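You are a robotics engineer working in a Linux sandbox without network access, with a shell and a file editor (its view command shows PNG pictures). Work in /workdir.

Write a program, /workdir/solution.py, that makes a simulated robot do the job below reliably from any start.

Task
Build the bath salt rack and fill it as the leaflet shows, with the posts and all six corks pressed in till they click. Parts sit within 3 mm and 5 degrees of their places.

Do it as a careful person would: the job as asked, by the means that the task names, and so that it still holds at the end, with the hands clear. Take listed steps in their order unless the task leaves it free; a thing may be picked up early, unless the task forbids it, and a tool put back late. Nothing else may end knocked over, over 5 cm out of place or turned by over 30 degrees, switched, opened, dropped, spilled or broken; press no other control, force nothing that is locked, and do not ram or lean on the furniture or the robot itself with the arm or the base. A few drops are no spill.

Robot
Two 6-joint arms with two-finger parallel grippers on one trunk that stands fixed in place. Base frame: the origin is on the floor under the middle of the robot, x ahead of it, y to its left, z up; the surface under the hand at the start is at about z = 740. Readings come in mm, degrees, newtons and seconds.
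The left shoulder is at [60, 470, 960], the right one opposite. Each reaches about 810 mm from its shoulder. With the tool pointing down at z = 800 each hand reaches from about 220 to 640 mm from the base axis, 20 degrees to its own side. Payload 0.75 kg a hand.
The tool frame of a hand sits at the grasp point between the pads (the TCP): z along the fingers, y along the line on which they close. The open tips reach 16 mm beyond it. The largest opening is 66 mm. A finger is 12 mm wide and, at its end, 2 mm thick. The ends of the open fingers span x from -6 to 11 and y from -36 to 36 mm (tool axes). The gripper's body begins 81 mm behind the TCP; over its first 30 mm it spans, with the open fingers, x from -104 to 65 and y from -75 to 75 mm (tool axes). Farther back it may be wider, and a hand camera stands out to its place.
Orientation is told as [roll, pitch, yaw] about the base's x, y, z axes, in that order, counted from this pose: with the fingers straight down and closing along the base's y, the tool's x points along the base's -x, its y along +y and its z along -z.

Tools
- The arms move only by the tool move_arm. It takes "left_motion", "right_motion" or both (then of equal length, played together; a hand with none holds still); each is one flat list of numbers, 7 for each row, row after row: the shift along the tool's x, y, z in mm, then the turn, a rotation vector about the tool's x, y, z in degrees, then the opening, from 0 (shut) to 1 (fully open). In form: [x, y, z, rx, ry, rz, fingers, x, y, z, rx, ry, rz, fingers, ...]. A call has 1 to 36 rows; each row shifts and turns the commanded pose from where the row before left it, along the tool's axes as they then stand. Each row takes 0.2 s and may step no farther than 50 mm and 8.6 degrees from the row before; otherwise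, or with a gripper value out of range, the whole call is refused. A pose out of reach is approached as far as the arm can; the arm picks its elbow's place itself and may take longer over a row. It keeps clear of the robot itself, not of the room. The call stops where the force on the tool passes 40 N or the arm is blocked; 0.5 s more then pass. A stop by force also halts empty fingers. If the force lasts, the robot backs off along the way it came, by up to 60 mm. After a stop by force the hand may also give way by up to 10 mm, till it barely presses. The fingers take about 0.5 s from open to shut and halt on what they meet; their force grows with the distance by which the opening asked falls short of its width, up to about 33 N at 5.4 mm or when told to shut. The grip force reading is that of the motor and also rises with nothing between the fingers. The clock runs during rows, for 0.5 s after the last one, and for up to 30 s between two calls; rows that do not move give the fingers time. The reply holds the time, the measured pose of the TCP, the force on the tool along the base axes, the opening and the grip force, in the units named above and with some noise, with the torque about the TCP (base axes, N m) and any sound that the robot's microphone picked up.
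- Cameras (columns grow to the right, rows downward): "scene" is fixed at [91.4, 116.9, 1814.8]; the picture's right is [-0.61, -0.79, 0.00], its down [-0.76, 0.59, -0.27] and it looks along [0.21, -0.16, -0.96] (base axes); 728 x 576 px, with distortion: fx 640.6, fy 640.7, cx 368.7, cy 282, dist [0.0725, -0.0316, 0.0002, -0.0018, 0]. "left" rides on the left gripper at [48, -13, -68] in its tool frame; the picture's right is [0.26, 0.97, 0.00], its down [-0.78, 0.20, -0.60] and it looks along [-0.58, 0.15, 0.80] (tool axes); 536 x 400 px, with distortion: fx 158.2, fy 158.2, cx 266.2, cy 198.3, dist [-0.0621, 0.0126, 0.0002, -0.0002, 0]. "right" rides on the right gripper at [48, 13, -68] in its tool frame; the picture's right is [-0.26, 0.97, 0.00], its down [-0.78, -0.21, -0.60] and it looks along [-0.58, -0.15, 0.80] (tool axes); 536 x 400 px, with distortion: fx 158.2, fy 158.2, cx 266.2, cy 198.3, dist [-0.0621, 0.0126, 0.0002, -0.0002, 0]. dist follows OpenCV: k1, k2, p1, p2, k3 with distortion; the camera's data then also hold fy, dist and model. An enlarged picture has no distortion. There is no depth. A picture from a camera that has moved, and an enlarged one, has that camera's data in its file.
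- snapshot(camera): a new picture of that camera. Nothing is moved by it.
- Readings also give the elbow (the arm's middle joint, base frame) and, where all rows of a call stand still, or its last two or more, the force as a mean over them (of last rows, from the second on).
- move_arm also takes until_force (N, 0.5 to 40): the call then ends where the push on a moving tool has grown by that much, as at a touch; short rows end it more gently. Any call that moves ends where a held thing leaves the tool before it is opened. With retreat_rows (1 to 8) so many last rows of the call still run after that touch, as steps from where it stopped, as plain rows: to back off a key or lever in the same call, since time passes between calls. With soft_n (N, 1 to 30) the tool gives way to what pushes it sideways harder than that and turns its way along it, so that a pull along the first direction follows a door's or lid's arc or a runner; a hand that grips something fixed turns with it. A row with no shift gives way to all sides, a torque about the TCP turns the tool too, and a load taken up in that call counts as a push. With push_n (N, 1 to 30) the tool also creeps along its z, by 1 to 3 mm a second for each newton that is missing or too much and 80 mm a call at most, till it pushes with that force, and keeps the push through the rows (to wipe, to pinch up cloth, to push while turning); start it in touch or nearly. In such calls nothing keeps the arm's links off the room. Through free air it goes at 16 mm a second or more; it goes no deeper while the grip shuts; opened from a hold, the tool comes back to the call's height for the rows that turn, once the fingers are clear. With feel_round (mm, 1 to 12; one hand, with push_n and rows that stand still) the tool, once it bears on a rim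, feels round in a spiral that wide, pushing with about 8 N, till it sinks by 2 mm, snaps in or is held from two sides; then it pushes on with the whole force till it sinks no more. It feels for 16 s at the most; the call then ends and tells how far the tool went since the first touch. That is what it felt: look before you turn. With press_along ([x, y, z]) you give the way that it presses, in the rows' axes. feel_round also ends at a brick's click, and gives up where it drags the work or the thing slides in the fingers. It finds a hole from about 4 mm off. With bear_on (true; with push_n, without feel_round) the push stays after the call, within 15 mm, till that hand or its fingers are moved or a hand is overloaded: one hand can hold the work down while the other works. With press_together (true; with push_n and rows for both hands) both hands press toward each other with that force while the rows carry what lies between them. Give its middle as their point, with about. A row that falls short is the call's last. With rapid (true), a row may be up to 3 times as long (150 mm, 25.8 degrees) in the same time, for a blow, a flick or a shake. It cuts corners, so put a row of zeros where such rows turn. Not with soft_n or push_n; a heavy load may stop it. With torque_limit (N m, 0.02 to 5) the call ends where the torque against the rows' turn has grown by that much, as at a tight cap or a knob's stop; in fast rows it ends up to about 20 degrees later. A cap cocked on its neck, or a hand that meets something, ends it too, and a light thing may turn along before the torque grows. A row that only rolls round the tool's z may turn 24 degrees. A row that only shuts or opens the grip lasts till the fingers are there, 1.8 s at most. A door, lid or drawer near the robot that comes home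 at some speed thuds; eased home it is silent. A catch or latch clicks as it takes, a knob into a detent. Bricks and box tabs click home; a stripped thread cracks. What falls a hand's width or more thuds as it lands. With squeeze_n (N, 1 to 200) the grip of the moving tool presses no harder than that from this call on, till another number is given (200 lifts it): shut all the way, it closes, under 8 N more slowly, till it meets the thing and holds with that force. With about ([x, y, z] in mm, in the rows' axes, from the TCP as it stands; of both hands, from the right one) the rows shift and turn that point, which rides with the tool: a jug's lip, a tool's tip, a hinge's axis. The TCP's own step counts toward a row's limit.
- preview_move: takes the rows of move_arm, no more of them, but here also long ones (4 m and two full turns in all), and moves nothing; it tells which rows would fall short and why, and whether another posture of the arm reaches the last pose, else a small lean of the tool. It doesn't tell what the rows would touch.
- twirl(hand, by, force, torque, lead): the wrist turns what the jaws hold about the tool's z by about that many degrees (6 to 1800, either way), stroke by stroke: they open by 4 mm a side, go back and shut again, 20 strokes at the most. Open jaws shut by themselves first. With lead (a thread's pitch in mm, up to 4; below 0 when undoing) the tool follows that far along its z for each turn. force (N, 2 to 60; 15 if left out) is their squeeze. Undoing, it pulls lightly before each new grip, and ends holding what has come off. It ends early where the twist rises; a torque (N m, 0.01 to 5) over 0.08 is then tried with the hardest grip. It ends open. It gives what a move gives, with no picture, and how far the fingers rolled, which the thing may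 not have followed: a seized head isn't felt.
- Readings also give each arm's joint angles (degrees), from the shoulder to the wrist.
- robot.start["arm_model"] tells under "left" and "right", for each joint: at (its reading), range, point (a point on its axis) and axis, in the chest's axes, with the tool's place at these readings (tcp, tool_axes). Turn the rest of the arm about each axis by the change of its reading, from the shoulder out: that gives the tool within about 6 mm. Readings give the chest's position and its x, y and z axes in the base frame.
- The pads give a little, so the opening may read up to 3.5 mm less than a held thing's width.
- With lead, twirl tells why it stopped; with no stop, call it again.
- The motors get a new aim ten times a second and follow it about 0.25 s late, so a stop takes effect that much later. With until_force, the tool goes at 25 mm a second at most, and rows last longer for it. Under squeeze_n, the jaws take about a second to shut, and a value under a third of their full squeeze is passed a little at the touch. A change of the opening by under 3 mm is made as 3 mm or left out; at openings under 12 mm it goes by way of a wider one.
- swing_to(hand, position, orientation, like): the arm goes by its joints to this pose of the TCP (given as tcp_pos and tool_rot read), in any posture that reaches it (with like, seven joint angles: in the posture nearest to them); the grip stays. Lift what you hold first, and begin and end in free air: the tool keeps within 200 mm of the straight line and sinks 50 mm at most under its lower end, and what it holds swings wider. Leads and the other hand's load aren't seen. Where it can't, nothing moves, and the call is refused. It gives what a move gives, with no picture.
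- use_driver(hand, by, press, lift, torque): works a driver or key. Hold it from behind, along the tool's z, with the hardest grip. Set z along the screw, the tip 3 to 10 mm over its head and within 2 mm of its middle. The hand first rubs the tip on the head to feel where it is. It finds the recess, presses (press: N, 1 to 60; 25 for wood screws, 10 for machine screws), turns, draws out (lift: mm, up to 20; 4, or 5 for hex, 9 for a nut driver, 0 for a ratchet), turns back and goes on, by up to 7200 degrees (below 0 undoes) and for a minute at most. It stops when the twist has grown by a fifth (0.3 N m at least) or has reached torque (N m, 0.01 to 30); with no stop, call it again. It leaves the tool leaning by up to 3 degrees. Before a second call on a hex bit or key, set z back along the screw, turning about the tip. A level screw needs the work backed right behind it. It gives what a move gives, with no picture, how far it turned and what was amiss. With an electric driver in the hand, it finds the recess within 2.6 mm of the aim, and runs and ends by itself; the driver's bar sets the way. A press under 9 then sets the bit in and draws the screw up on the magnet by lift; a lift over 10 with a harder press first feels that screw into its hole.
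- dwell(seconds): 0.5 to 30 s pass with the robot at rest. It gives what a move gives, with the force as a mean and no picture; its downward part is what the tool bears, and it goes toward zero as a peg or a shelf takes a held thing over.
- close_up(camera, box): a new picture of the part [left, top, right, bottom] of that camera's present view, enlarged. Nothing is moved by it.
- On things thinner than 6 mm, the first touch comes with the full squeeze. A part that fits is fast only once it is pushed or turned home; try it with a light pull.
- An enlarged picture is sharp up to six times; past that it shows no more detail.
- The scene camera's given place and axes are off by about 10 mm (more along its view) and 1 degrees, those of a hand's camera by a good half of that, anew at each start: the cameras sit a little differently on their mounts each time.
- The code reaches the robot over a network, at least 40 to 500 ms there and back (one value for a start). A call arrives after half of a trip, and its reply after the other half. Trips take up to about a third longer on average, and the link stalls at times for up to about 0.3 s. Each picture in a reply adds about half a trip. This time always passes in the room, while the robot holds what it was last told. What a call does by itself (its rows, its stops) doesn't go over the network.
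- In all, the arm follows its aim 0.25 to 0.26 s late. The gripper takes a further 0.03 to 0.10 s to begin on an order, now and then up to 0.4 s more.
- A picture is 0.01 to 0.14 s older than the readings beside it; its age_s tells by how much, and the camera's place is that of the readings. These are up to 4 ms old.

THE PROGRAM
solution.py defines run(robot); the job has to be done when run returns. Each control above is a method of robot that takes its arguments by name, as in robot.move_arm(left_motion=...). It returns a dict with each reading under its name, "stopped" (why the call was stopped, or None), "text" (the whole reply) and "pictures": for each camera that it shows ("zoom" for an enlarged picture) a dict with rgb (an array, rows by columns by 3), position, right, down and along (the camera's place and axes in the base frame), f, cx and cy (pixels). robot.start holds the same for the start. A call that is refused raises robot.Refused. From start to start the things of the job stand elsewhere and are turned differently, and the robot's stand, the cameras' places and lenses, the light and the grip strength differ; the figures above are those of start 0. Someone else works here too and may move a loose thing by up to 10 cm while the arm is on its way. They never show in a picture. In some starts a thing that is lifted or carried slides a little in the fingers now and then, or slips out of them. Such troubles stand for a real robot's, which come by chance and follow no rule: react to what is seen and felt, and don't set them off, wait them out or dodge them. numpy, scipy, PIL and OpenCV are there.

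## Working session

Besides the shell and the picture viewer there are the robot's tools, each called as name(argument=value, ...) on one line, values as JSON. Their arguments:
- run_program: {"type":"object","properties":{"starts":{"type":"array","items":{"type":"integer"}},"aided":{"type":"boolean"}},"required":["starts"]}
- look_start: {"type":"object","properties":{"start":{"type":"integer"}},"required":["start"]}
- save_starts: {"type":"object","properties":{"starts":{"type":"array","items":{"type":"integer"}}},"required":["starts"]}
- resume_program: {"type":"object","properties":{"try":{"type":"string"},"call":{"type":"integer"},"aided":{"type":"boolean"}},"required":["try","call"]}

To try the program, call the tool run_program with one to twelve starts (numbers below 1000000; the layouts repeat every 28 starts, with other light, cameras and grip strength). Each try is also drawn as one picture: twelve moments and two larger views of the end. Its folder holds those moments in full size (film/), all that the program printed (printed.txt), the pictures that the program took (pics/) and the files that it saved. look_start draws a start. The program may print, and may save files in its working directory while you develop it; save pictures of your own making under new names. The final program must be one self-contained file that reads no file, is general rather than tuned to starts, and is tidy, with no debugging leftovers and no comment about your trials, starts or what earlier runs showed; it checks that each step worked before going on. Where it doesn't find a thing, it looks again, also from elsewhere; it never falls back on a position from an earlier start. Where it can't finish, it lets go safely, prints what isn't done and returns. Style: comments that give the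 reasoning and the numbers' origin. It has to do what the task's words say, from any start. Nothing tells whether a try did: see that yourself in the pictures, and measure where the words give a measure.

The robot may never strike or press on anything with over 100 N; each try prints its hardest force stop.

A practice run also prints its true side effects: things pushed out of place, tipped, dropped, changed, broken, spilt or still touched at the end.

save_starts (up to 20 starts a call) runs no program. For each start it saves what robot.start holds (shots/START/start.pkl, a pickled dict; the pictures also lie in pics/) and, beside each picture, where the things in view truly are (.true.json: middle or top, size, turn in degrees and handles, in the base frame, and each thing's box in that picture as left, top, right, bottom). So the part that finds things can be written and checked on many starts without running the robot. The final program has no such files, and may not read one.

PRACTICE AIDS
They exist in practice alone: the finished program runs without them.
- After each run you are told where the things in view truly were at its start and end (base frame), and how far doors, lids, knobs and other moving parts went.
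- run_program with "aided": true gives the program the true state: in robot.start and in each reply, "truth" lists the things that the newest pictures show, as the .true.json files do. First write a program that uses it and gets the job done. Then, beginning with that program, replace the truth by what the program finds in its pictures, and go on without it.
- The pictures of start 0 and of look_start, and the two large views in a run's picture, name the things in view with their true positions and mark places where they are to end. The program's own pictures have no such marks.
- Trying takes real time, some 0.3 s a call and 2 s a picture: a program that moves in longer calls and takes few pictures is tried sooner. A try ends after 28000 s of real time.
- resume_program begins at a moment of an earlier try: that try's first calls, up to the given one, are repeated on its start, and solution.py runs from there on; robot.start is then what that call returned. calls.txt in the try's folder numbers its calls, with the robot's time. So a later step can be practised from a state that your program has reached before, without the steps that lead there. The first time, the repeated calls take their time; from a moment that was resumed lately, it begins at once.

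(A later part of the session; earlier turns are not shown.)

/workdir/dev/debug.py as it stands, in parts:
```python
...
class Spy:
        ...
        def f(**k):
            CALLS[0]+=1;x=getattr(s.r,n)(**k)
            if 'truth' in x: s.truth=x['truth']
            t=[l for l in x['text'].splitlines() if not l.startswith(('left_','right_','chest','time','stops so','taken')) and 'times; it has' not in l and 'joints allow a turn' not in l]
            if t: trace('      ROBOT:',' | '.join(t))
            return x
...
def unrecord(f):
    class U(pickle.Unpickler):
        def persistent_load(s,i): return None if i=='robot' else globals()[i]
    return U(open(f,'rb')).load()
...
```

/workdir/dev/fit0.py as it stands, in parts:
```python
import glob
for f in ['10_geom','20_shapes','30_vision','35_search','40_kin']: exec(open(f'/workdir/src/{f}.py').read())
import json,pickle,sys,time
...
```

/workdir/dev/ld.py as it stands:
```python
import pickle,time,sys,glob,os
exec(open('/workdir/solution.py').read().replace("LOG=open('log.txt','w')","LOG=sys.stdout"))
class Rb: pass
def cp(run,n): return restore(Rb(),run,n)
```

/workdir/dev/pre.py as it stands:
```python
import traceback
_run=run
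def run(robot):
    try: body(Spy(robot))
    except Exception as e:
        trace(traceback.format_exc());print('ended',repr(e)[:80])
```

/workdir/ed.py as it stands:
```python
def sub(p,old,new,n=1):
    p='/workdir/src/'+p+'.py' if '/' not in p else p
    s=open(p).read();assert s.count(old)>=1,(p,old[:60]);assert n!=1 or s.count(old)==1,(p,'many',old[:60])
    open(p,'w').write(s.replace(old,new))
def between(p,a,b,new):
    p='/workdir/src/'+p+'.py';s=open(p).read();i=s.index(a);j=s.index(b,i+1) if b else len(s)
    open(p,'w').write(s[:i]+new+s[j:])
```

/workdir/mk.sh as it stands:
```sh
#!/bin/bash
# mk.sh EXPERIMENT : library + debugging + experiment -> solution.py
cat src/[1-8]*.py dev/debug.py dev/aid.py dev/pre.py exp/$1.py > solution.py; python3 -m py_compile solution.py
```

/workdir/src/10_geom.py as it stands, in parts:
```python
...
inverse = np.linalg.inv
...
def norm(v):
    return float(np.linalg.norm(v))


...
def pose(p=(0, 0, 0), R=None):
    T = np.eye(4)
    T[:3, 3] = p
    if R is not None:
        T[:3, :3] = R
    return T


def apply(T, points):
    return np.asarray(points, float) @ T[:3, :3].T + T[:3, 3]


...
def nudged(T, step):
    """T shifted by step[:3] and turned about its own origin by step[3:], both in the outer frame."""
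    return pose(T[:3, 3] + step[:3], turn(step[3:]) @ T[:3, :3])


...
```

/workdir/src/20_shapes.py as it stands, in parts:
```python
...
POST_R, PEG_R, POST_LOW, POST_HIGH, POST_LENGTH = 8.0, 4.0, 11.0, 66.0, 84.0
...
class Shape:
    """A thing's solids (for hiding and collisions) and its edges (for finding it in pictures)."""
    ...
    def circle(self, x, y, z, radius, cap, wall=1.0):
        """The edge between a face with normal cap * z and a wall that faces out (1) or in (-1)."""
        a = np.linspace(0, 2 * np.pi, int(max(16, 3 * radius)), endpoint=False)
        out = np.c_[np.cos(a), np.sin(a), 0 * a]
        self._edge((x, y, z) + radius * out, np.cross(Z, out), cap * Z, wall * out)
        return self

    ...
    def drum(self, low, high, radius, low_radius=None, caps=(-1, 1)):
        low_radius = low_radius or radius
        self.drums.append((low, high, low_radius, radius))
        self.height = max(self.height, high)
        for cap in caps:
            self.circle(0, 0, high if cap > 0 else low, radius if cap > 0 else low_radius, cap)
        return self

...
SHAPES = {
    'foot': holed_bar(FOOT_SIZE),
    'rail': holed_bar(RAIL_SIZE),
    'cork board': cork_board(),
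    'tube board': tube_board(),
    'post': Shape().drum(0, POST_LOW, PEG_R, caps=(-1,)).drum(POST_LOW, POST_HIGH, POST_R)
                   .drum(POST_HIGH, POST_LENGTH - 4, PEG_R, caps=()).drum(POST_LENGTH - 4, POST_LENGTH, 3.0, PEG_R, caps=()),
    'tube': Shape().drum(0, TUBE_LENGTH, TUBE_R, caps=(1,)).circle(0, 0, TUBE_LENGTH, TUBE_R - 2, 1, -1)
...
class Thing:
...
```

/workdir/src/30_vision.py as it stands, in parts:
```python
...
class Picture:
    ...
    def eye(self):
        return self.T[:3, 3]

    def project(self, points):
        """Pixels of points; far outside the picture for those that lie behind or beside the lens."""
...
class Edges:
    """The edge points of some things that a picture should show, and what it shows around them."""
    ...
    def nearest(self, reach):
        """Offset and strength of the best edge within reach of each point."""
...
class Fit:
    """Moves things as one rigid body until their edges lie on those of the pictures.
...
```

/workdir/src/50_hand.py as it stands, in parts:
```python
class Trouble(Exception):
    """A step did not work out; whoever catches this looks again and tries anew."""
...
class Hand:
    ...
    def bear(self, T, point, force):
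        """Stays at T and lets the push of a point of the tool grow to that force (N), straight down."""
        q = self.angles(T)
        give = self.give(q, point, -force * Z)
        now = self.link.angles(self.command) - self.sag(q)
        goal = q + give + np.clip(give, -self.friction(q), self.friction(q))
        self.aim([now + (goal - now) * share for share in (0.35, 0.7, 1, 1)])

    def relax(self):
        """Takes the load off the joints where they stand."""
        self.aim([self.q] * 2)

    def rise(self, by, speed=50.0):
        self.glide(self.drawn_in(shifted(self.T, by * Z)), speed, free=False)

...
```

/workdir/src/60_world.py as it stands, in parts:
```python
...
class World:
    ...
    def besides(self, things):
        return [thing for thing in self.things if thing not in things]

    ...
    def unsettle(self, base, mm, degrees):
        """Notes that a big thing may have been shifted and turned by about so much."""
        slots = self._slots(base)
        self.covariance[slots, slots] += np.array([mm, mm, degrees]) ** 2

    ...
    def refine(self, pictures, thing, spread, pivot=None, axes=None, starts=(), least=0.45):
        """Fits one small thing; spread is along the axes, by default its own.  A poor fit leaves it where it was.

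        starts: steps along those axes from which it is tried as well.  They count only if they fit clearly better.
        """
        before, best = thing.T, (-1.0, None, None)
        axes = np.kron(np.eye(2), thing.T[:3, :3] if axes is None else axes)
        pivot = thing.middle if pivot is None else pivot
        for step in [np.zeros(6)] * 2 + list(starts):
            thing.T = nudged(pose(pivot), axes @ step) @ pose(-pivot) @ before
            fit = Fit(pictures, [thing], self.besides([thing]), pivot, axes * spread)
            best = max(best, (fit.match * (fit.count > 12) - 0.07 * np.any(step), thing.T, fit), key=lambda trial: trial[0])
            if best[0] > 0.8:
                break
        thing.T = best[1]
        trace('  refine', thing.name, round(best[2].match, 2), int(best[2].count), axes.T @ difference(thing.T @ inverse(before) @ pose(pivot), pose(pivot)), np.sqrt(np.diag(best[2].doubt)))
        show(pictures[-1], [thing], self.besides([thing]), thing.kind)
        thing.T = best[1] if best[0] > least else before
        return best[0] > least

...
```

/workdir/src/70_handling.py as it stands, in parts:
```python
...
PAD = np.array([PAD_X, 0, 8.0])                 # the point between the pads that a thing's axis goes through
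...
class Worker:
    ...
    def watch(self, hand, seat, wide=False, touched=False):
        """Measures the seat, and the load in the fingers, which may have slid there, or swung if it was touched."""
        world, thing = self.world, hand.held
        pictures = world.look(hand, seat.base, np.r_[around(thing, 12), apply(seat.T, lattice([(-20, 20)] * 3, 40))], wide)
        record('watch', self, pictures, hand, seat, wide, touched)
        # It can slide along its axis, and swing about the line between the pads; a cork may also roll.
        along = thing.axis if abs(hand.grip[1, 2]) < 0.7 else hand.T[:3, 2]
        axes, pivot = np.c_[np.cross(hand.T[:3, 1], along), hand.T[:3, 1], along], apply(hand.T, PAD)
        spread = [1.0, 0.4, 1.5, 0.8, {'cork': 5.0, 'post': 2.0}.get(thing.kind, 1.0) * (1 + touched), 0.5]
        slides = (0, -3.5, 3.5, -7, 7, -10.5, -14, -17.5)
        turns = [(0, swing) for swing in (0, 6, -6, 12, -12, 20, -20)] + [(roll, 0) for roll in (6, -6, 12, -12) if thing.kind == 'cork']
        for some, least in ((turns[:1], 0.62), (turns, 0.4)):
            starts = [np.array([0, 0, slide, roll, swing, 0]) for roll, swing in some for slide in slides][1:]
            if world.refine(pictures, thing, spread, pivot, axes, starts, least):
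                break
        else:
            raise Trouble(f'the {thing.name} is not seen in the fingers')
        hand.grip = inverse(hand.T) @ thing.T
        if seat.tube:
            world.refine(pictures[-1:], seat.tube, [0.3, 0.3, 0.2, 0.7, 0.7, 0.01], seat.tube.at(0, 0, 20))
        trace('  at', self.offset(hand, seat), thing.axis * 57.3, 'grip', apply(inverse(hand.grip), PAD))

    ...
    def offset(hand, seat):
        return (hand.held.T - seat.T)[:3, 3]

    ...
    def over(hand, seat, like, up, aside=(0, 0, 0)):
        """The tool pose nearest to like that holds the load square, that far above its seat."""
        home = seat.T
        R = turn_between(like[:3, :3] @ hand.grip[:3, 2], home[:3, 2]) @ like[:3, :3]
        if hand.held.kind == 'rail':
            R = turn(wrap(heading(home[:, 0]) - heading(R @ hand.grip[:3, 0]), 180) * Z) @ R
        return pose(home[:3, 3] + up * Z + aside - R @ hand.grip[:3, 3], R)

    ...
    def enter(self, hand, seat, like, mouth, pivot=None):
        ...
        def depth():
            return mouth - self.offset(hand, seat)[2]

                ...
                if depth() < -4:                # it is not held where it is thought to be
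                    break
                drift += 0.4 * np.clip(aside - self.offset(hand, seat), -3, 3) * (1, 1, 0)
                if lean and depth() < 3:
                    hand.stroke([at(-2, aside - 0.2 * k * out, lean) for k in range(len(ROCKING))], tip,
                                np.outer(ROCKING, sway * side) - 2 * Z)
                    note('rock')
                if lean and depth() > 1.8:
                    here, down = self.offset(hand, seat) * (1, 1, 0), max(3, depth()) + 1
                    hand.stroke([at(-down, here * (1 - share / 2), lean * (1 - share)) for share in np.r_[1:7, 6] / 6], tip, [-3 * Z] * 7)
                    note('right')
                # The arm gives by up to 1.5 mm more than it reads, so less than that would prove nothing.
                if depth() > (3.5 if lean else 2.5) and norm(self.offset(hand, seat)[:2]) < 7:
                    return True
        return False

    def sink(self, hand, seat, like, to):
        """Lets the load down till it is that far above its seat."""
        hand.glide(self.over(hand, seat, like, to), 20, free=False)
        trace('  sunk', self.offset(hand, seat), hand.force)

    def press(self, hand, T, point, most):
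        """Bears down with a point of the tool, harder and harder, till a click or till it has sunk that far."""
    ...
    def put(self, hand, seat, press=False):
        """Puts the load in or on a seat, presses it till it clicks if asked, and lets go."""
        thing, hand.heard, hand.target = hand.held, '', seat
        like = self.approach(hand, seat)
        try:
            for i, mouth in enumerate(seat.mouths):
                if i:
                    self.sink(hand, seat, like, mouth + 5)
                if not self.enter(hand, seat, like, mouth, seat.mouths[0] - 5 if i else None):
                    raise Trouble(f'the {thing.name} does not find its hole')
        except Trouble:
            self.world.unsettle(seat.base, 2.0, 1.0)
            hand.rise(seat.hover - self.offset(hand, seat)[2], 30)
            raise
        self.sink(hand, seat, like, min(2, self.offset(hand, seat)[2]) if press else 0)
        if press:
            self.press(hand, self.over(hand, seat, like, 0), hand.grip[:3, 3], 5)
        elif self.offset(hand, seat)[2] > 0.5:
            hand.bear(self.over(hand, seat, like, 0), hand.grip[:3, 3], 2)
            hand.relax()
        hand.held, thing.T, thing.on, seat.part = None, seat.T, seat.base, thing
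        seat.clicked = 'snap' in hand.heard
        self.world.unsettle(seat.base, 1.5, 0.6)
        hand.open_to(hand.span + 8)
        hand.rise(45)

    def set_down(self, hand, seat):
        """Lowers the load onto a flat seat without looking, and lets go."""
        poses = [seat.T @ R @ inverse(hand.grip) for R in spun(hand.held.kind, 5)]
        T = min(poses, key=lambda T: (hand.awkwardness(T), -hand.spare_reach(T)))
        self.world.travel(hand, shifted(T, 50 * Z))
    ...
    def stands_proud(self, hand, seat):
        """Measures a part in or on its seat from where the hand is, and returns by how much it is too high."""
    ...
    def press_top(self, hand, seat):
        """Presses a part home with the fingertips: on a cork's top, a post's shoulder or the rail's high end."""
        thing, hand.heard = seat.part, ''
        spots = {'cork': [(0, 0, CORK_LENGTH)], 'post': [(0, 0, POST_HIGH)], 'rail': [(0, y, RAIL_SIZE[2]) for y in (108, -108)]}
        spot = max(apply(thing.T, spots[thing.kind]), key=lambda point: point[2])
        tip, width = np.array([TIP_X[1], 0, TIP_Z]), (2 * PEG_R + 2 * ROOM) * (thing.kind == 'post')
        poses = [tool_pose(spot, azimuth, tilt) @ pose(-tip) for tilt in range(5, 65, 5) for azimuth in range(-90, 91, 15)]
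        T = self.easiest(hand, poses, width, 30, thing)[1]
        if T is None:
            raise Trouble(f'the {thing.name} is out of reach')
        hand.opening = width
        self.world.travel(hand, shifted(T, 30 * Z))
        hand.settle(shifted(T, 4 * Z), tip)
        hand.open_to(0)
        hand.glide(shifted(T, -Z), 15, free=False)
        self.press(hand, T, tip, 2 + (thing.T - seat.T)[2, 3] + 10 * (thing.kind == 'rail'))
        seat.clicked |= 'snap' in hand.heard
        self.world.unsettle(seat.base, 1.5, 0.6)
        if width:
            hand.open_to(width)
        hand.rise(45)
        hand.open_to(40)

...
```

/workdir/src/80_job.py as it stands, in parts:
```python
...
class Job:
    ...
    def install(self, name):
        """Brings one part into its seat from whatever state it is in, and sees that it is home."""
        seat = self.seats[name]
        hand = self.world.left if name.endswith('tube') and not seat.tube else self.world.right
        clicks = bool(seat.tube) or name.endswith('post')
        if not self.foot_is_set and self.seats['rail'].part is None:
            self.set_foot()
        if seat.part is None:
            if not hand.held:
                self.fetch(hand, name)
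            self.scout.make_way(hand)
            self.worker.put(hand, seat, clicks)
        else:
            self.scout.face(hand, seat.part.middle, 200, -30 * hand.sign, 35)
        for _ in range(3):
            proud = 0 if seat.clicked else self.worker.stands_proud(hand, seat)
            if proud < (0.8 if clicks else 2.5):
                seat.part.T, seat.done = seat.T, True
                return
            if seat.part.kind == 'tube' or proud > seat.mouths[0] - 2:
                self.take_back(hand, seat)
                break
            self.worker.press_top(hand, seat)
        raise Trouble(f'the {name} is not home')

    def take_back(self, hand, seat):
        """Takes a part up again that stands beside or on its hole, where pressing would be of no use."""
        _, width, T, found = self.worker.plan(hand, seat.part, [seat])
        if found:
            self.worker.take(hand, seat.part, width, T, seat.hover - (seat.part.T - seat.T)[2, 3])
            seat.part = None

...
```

```bash
cd /workdir && grep -h "enter post.*right" runs/036*/log.txt | awk '{printf "%s ",$NF}'; echo; grep -h "enter cork.*right" runs/036*/log.txt | awk '{printf "%.0f ",$NF}'; echo; ls dev/; cat > dev/t23.py <<'E'
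# offline: post fits in the fingers, with another model
exec(open('dev/ld.py').read())
from multiprocessing import Pool
import re
def one(f):
    global trace,show,record
    out=[]
    for v in VAR:
        w,pictures,hand,seat,wide,touched=unrecord(f)
        if hand.held.kind!='post': return None
        hand.held.shape=v;L=[];trace=lambda *a:L.append(a);show=record=lambda *a:0
        w.world.look=lambda *a:pictures
        g0=apply(inverse(hand.grip),PAD)[2]
        try: w.watch(hand,seat,wide,touched)
        except Trouble: pass
        out.append((apply(inverse(hand.grip),PAD)[2],[a[2] for a in L if 'refine' in a[0]][-1]))
    return f[9:17]+' '+f[-14:-10],g0,out
VAR=[SHAPES['post'],Shape().drum(0,POST_LOW,PEG_R,caps=(-1,)).drum(POST_LOW,POST_HIGH,POST_R).drum(POST_HIGH,POST_LENGTH-4,PEG_R,caps=()).drum(POST_LENGTH-4,POST_LENGTH,3.0,PEG_R,caps=(1,))]
fs=[]
for r in sorted(glob.glob('runs/036*')):
    n=[int(m[1]) for l in open(r+'/log.txt') for m in [re.match(r'\[(\d+)\] (DONE right post|TROUBLE there is no way)',l)] if m][0]
    fs+=[f for f in sorted(glob.glob(r+'/rec/*watch.pkl')) if int(os.path.basename(f)[:4])<n]
with Pool(8) as p: R=[r for r in p.map(one,fs) if r]
for i in range(0,len(R),3): print(' | '.join(f'{r[0][5:]} {r[1]:.1f}>'+' '.join(f'{z:.1f}({m*100:.0f})' for z,m in r[2]) for r in R[i:i+3]))
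E
nproc; OMP_NUM_THREADS=1 OPENBLAS_NUM_THREADS=1 python3 dev/t23.py
```

```text
-9.45 -7.94 -9.75 -7.6 -6.85 -6.3 -10.54 -7.03 -10.01 -10.37 -10.53 -6.0 -9.36 -6.82 -9.68 -6.22 -9.46 -3.4 -3.49 -3.91 -9.88 -8.74 -8.59 -8.0 -9.85 -7.15 -9.33 -5.7 
-8 -9 -9 -9 -8 -10 -7 -9 -10 -8 -8 -9 -10 -8 -10 -8 -6 -8 -10 -11 -11 -11 -12 -9 -9 -10 -10 -10 -9 -9 -8 -10 -9 -9 -9 -9 -10 -10 -10 -10 -11 -9 -10 -10 -7 -10 -8 -9 -9 -11 -10 -10 -10 -10 -10 -9 -10 -10 -8 -9 -10 
70_old.py
aid.py
c1.py
cal1.py
cal2.py
debug.py
ent.py
ent3.py
ent4.py
fit0.py
fr1.py
ld.py
left_m.png
lib0.py
lib1.py
m0.png
m1.png
mont.py
pk.py
pr.py
pre.py
rect.py
right_m.png
settle.py
sv.py
t1.py
t10.py
t11.py
t12.py
t13.py
t14.py
t15.py
t16.py
t17.py
t17b.py
t18.py
t19.py
t2.py
t20.py
t21.py
t22.py
t3.py
t4.py
t5.py
t6.py
t7.py
t8.py
t9.py
2
104 0065 45.6>43.7(77) 43.7(73) | 104 0068 43.7>43.6(77) 43.7(71) | 104 0102 45.9>45.1(59) 45.3(52)
104 0104 45.1>45.1(75) 45.1(66) | 105 0095 45.0>43.9(79) 43.8(72) | 105 0097 43.9>43.9(78) 43.9(69)
105 0126 45.6>45.2(71) 45.4(63) | 105 0128 45.2>45.1(65) 45.3(58) | 107 0084 45.8>46.0(73) 46.1(63)
107 0088 46.0>45.9(68) 45.9(61) | 107 0110 45.9>45.7(77) 45.3(67) | 107 0113 45.7>45.7(77) 45.3(67)
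108 0088 46.2>45.6(74) 45.7(64) | 108 0092 45.6>45.6(73) 45.7(64) | 108 0120 46.9>46.3(58) 46.2(51)
108 0124 46.3>46.1(64) 46.1(56) | 109 0078 45.8>45.5(73) 45.5(64) | 109 0080 45.5>45.3(69) 45.4(62)
109 0126 46.5>48.4(66) 48.6(55) | 109 0128 48.4>48.3(46) 48.5(51) | 110 0092 45.4>44.5(81) 44.6(80)
110 0098 44.5>44.4(77) 44.4(74) | 111 0102 45.8>45.6(74) 45.6(68) | 111 0108 45.6>45.2(73) 45.1(70)
111 0136 46.5>45.7(73) 45.6(64) | 111 0140 45.7>45.7(73) 45.6(62) | 120 0099 46.9>46.4(80) 46.3(71)
120 0103 46.4>46.3(69) 46.5(64) | 120 0127 45.7>44.8(68) 44.7(57) | 120 0130 44.8>45.0(58) 45.2(53)
120 0143 45.0>44.8(53) 44.8(46) | 120 0156 47.7>47.6(66) 47.3(53) | 121 0086 45.2>44.8(71) 44.8(69)
121 0088 44.8>44.7(76) 44.7(76) | 121 0115 46.0>45.7(64) 45.6(57) | 121 0117 45.7>45.7(58) 45.6(48)
125 0084 46.6>45.8(75) 46.1(67) | 125 0089 45.8>45.7(72) 45.9(64) | 125 0115 46.1>45.2(79) 45.4(70)
125 0117 45.2>45.2(79) 45.2(66) | 130 0106 47.9>47.1(75) 47.2(71) | 130 0109 47.1>47.0(78) 47.0(74)
130 0130 46.1>45.8(69) 46.0(60) | 130 0132 45.8>45.3(58) 45.8(53) | 131 0107 46.3>46.2(77) 46.3(64)
131 0111 46.2>45.9(69) 46.2(65) | 131 0134 46.9>47.2(75) 47.3(62) | 131 0138 47.2>47.0(69) 47.3(58)
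```

```bash
cd /workdir && cat > dev/t24.py <<'E'
exec(open('dev/ld.py').read())
import re
trace=show=record=lambda *a:0
D=[]
for r in sorted(glob.glob('runs/036*')):
    n=[int(m[1]) for l in open(r+'/log.txt') for m in [re.match(r'\[(\d+)\] (DONE right post|TROUBLE there is no way)',l)] if m][0]
    for f in sorted(glob.glob(r+'/rec/*watch.pkl')):
        if int(os.path.basename(f)[:4])<n:
            w,pictures,hand,seat,wide,touched=unrecord(f)
            if hand.held.kind=='post' and not wide and not touched: D.append((pictures[-1],hand.held.T))
print(len(D))
for name,zs,rs,cap in (('tip',np.arange(82,86.6,.5),np.arange(2,4.1,.5),1),('high',np.arange(64,68.1,.5),(7.5,8,8.5),1),('low',np.arange(9,13.1,.5),(7.5,8,8.5),-1),('end',np.arange(-2,2.1,.5),(3,3.5,4),-1)):
    print(name,zs)
    for r in rs:
        row=[]
        for z in zs:
            s=Shape().circle(0,0,z,r,cap);v=[]
            for p,T in D:
                e=Edges(p,[Thing('post',T,shape=s)],[Thing('post',T,shape=Shape().drum(12,65,7.4))])
                if e.count: o,st=e.nearest(1.5);v.append(np.mean((st>.25)*(abs(o)<1)))
            row.append(int(100*np.mean(v)) if v else 0)
        print('  ',r,row)
ims=[]
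for p,T in D[::3][:6]:
    c=p.project(apply(T,(0,0,76)));im=cv2.resize(cv2.getRectSubPix(p.rgb[...,::-1].astype(np.uint8),(100,130),tuple(c)),None,fx=3,fy=3,interpolation=cv2.INTER_CUBIC)
    im=(255*(im/255)**.7).astype(np.uint8)
    for q in p.project(apply(T,Shape().circle(0,0,84,3,1).circle(0,0,66,8,1).fixed[:,0])): cv2.circle(im,tuple(int(v) for v in (q-c+(50,65))*3),1,(0,255,0),-1)
    ims.append(im)
cv2.imwrite('/tmp/m.png',np.hstack(ims[:4]))
E
python3 dev/t24.py
```

```text
23
tip [82.  82.5 83.  83.5 84.  84.5 85.  85.5 86.  86.5]
   2.0 [2, 6, 10, 6, 47, 25, 13, 12, 7, 10]
   2.5 [3, 3, 10, 14, 28, 19, 10, 15, 11, 9]
   3.0 [3, 11, 15, 7, 24, 19, 10, 14, 12, 7]
   3.5 [11, 6, 8, 10, 19, 15, 7, 13, 10, 7]
   4.0 [2, 5, 6, 13, 13, 12, 8, 12, 12, 7]
high [64.  64.5 65.  65.5 66.  66.5 67.  67.5 68. ]
   7.5 [3, 2, 4, 19, 39, 22, 9, 9, 11]
   8 [2, 2, 3, 5, 58, 14, 8, 8, 10]
   8.5 [3, 3, 4, 15, 26, 32, 5, 5, 9]
low [ 9.   9.5 10.  10.5 11.  11.5 12.  12.5 13. ]
   7.5 [31, 35, 35, 29, 11, 1, 0, 0, 0]
   8 [14, 26, 34, 45, 46, 39, 23, 17, 15]
   8.5 [3, 2, 6, 14, 24, 40, 38, 29, 21]
end [-2.  -1.5 -1.  -0.5  0.   0.5  1.   1.5  2. ]
   3 [14, 16, 24, 29, 28, 21, 11, 9, 8]
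   3.5 [10, 12, 22, 29, 32, 36, 31, 17, 10]
   4 [9, 10, 9, 17, 27, 36, 36, 38, 29]
```

View /tmp/m.png

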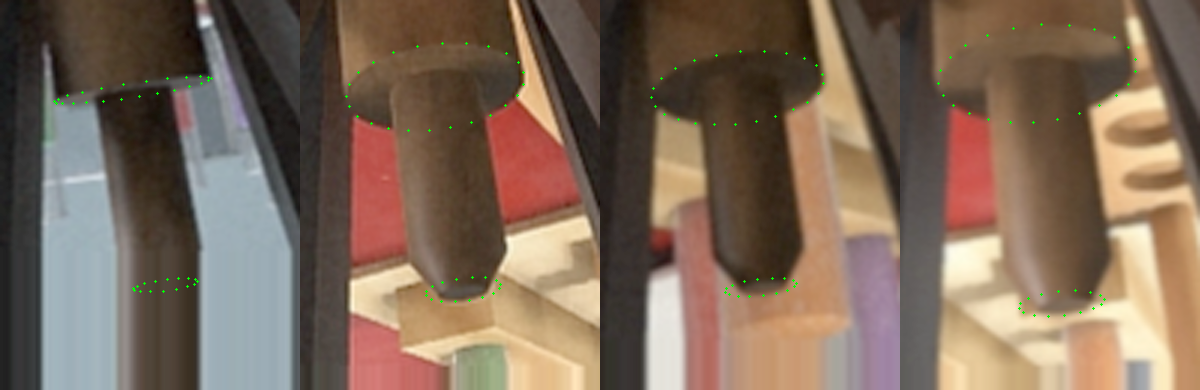

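```bash
cd /workdir && cat > /tmp/e3.py <<'E'
import sys;sys.path.insert(0,'/workdir')
from ed import *
sub('20_shapes',"POST_LENGTH, 3.0, PEG_R, caps=()),","POST_LENGTH, 2.0, PEG_R, caps=(1,)),")
between('60_world',"        starts: steps along those axes","        thing.T = best[1]\n",'''        starts: steps along those axes from which it is tried as well.  A long thing looks much the
        same when it is slid along itself, so a fit that lies far off counts only if it is clearly better.
        """
        before, best = thing.T, (-1.0, None, None)
        axes = np.kron(np.eye(2), thing.T[:3, :3] if axes is None else axes)
        pivot = thing.middle if pivot is None else pivot
        for i, step in enumerate([np.zeros(6)] * 3 + list(starts)):
            thing.T = nudged(pose(pivot), axes @ step) @ pose(-pivot) @ before
            fit = Fit(pictures, [thing], self.besides([thing]), pivot, axes * spread, search=i > 0)
            far = min(1, norm(step / spread + fit.state) ** 2 / 9)
            best = max(best, (fit.match * (fit.count > 12) - 0.07 * far, thing.T, fit), key=lambda trial: trial[0])
            if i and best[0] > 0.78:
                break
''')
E
python3 /tmp/e3.py; ./mk.sh full; cat > dev/t23.py <<'E'
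# offline: re-run the fits of things in the fingers
exec(open('dev/ld.py').read())
from multiprocessing import Pool
import re
KIND=sys.argv[1]
def one(f):
    global trace,show,record
    out=[]
    for v in range(2 if KIND=='post' else 1):
        w,pictures,hand,seat,wide,touched=unrecord(f)
        if hand.held.kind!=KIND: return None
        hand.held.shape=SHAPES[KIND];L=[];trace=lambda *a:L.append(a);show=record=lambda *a:0
        w.world.look=lambda *a:pictures
        g0=apply(inverse(hand.grip),PAD)[2]
        try: w.watch(hand,seat,wide,touched)
        except Trouble: pass
        out.append((apply(inverse(hand.grip),PAD)[2],[a[2] for a in L if 'refine' in a[0] and a[1]==hand.held.name][-1]))
    return f[9:17]+' '+f[-14:-10],g0,out
fs=[]
for r in sorted(glob.glob('runs/036*')):
    n=[int(m[1]) for l in open(r+'/log.txt') for m in [re.match(r'\[(\d+)\] (DONE right post|TROUBLE there is no way)',l)] if m][0]
    fs+=[f for f in sorted(glob.glob(r+'/rec/*watch.pkl')) if (int(os.path.basename(f)[:4])<n)==(KIND=='post')]
with Pool(2) as p: R=[r for r in p.map(one,fs) if r]
d=np.array([r[2][0][0]-r[1] for r in R]);m=np.array([r[2][0][1] for r in R])
print(len(R),'match',100*np.percentile(m,[0,5,50,95]),'slide',np.percentile(d,[0,5,50,95,100]))
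for r in R:
    if max(abs(z-r[1]) for z,m in r[2])>(1.2 if KIND=='post' else 3) or r[2][0][1]<.5: print(f'{r[0][5:]} {r[1]:.1f}>'+' '.join(f'{z:.1f}({m*100:.0f})' for z,m in r[2]),end=' | ')
print()
E
export OMP_NUM_THREADS=1 OPENBLAS_NUM_THREADS=1; time python3 dev/t23.py post;  python3 dev/t23.py cork; python3 dev/t23.py tube
```

```text
48 match [49.  52.1 68.5 78. ] slide [-3.7 -1.3 -0.5  0.   1.6]
104 0065 45.6>43.7(79) 43.7(79) | 105 0095 45.0>43.7(78) 43.9(78) | 108 0120 46.9>45.6(49) 45.9(49) | 109 0126 46.5>48.1(56) 48.1(57) | 111 0136 46.5>45.3(66) 45.3(67) | 120 0156 47.7>44.0(62) 44.0(62) | 
128 match [56.  60.4 72.  82. ] slide [-4.4 -0.7  0.1  0.9  2. ]
125 0368 22.3>17.9(68) | 
121 match [55. 60. 71. 82.] slide [-1.9 -1.2 -0.2  1.1  5.3]
130 0295 90.1>95.4(67) | 
real	0m49.911s
user	1m36.400s
sys	0m0.461s
```

```bash
cd /workdir && cat > /tmp/e4.py <<'E'
import sys;sys.path.insert(0,'/workdir')
from ed import *
sub('70_handling',"max(3, depth()) + 1\n","max(3.5, depth()) + 1.5\n")
sub('70_handling','''                # The arm gives by up to 1.5 mm more than it reads, so less than that would prove nothing.
                if depth() > (3.5 if lean else 2.5) and''','''                # The arm gives by 1.5 mm more than it reads, and the load's length is known no better than that.
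                if depth() > (4.8 if lean else 2.5) and''')
between('70_handling','''        except Trouble:
            self.world.unsettle(seat.base, 2.0, 1.0)''','''        hand.held, thing.T, thing.on, seat.part''','''            self.sink(hand, seat, like, min(2, self.offset(hand, seat)[2]) if press else 0)
            if press:
                self.press(hand, self.over(hand, seat, like, 0), hand.grip[:3, 3], 3)
            elif self.offset(hand, seat)[2] > 0.5:
                hand.bear(self.over(hand, seat, like, 0), hand.grip[:3, 3], 2)
                hand.relax()
            # A post that missed its hole has slid up in the fingers, and would fall over if it were let go.
            if press and thing.kind == 'post' and 'snap' not in hand.heard:
                self.watch(hand, seat, touched=True)
                if self.offset(hand, seat)[2] > POST_LOW / 2:
                    raise Trouble('the post stands beside its hole')
        except Trouble:
            self.world.unsettle(seat.base, 2.0, 1.0)
            hand.rise(seat.hover - self.offset(hand, seat)[2], 30)
            raise
''')
sub('70_handling',"slides = (0, -3.5, 3.5, -7, 7, -10.5, -14, -17.5)","slides = (0, -3.5, 3.5, -7, 7) + ((10.5, 14, 17.5) if touched else (-10.5, -14, -17.5))")
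sub('70_handling',"self.press(hand, T, tip, 2 + (thing.T","self.press(hand, T, tip, 7 + (thing.T")
between('80_job','''        for _ in range(3):
            proud = ''','''    def take_back''','''        for presses in range(4):
            proud = 0 if seat.clicked else self.worker.stands_proud(hand, seat)
            # A cork may be just 1 mm short of its click, which a picture can't tell.  So without a click
            # a part counts as home only after it has twice borne the hardest push.
            if seat.clicked or (proud < 0.8 and presses > 1 if clicks else proud < 2.5):
                seat.part.T, seat.done = seat.T, True
                return
            if seat.part.kind == 'tube' or proud > seat.mouths[0] - 2:
                self.take_back(hand, seat)
                break
            if presses < 3:
                self.worker.press_top(hand, seat)
        raise Trouble(f'the {name} is not home')

''')
E
python3 /tmp/e4.py; ./mk.sh full; sed -n '/    def put(self, hand, seat/,/def set_down/p' src/70_handling.py; ./L 036_start108 573 600 130 | grep -v "settle\|rival\|travel\|CHECK" | head -24;  ./L 036_start111 270 283 130 | grep -v "rival\|CHECK" | tail -12
```

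```text
    def put(self, hand, seat, press=False):
        """Puts the load in or on a seat, presses it till it clicks if asked, and lets go."""
        thing, hand.heard, hand.target = hand.held, '', seat
        like = self.approach(hand, seat)
        try:
            for i, mouth in enumerate(seat.mouths):
                if i:
                    self.sink(hand, seat, like, mouth + 5)
                if not self.enter(hand, seat, like, mouth, seat.mouths[0] - 5 if i else None):
                    raise Trouble(f'the {thing.name} does not find its hole')
            self.sink(hand, seat, like, min(2, self.offset(hand, seat)[2]) if press else 0)
            if press:
                self.press(hand, self.over(hand, seat, like, 0), hand.grip[:3, 3], 3)
            elif self.offset(hand, seat)[2] > 0.5:
                hand.bear(self.over(hand, seat, like, 0), hand.grip[:3, 3], 2)
                hand.relax()
            # A post that missed its hole has slid up in the fingers, and would fall over if it were let go.
            if press and thing.kind == 'post' and 'snap' not in hand.heard:
                self.watch(hand, seat, touched=True)
                if self.offset(hand, seat)[2] > POST_LOW / 2:
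                    raise Trouble('the post stands beside its hole')
        except Trouble:
            self.world.unsettle(seat.base, 2.0, 1.0)
            hand.rise(seat.hover - self.offset(hand, seat)[2], 30)
            raise
        hand.held, thing.T, thing.on, seat.part = None, seat.T, seat.base, thing
        seat.clicked = 'snap' in hand.heard
        self.world.unsettle(seat.base, 1.5, 0.6)
        hand.open_to(hand.span + 8)
        hand.rise(45)

    def set_down(self, hand, seat):
[573]   locate right cork board 0.74 101 [-0.7 -0.   0.6  0.1  0.1  0. ] [1.6 1.3 1.  0.3 0.3 0.3]
[573]   refine cork 0.71 75 [ 0.1 -0.1 -0.1  0.1  0.   0. ] [0.1 0.3 0.3 0.5 0.5 1. ]
[579]   locate right cork board 0.54 94 [-0.1 -0.2 -0.8  0.   0.  -0.1] [4.3 2.9 0.6 0.2 0.2 1. ]
[579]   refine cork 0.45 76 [-0.2 -1.4  0.   0.1 -0.   0. ] [0.2 0.3 0.3 0.5 0.5 1. ]
[579] TROUBLE the cork is not where it was
[583]   locate right cork board 0.89 836 [-0.2 -0.1  0.1 -0.1 -0.1  0.1] [1.5 1.3 1.1 0.3 0.3 0.3]
[585]   locate right cork board 0.96 822 [ 0.3  0.3  0.1  0.1 -0.1 -0. ] [1.1 1.  0.9 0.2 0.2 0.2]
[585] CORK 1.98 [ 442.7 -556.1  752.1] 2.42 110.36
[585] plan cork right 0.46 20.0 18.08 70.74 [ -21.9   29.2  111.8   28.2   40.5 -119. ]
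[587]   locate right cork board 0.65 265 [ 0.1  0.1  0.6  0.1 -0.1 -0. ] [1.2 1.2 1.  0.3 0.3 0.2]
[587]   refine cork 0.0 74 [-0.  -0.1 -0.   0.   0.   0. ] [1.  0.8 0.3 0.5 0.5 1. ]
[587] TROUBLE the cork is not where it was
[589]   locate right cork board 0.89 834 [-0.4 -0.  -0.  -0.1 -0.1  0. ] [1.2 1.1 1.  0.3 0.3 0.2]
[591]   locate right cork board 0.94 841 [ 0.3  0.1 -0.3  0.1 -0.1  0. ] [1.  1.  0.9 0.2 0.2 0.2]
[591] CORK 1.81 [ 487.7 -593.6  751.9] 2.42 118.93
[591] plan cork right 0.33 20.0 18.86 53.93 [ -24.4   34.1  102.3   28.8   40.5 -106.4]
[593]   locate right cork board 0.91 179 [ 0.9 -0.9  0.4  0.2 -0.1 -0. ] [1.1 1.1 1.  0.3 0.3 0.2]
[593]   refine cork 0.89 73 [ 0.  -0.1 -0.1  0.   0.   0. ] [0.2 0.2 0.3 0.4 0.4 1. ]
[598]   locate right cork board 0.71 131 [ 0.2  0.6 -0.5  0.  -0.  -0.1] [4.9 2.6 0.7 0.2 0.2 1. ]
[598]   refine cork 0.55 77 [ 0.1  0.2 -0.1 -0.  -0.   0. ] [0.2 0.2 0.3 0.5 0.5 1. ]
[598]   off by [-0.8  1.4  0.8]
[599]   width 24.2
[272]   refine purple tube 0.76 100 [ 0.1  0.3  0.2  0.  -0.1  0. ] [0.4 0.5 0.1 0.3 0.3 1. ]
[272]   off by [0.9 0.2 0.7]
[273]   width 22.8
[274]  travel left [ 381.9 -116.5  945. ] 0.0 (80, 80) 25 [-63.2  44.1  51.1   7.6  52.1  -0.9] 5.45
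[277]   locate left foot 0.83 299 [-0.6 -1.  -0.6  0.  -0.  -0.1] [1.4 1.2 1.1 0.3 0.3 0.3]
[277]   refine purple tube 0.66 204 [ 0.3  0.  -1.1  0.1 -1.  -0. ] [0.3 0.4 0.2 0.2 0.2 0.5]
[277]   at [10.6  1.5 98.9] [-1.7  0.8 57.3] grip [ 0.5 -1.  93. ]
[278]     settle [-3.4  0.5 -5.1] [ 0.2  0.7 -0.2] [ 0.2 -0.5  0.9 -0.  -0.6  0.1]
[279]     settle [-4.3  1.7 -5.4] [ 0.5  0.6 -0.2] [ 0.1 -0.4  1.2 -0.2 -0.6  0.1]
[280]     settle [-2.9 -0.1 -4.6] [ 0.3  0.1 -0. ] [-0.  -0.4  1.5 -0.1 -0.8 -0. ]
[281] TROUBLE the left hand rests on something
[282]  travel left [ 381.3 -117.1  946.1] 0.0 (0, 40) 7 [-68.1  49.7  40.5  25.9  63.2 -35.4] 0.91
```

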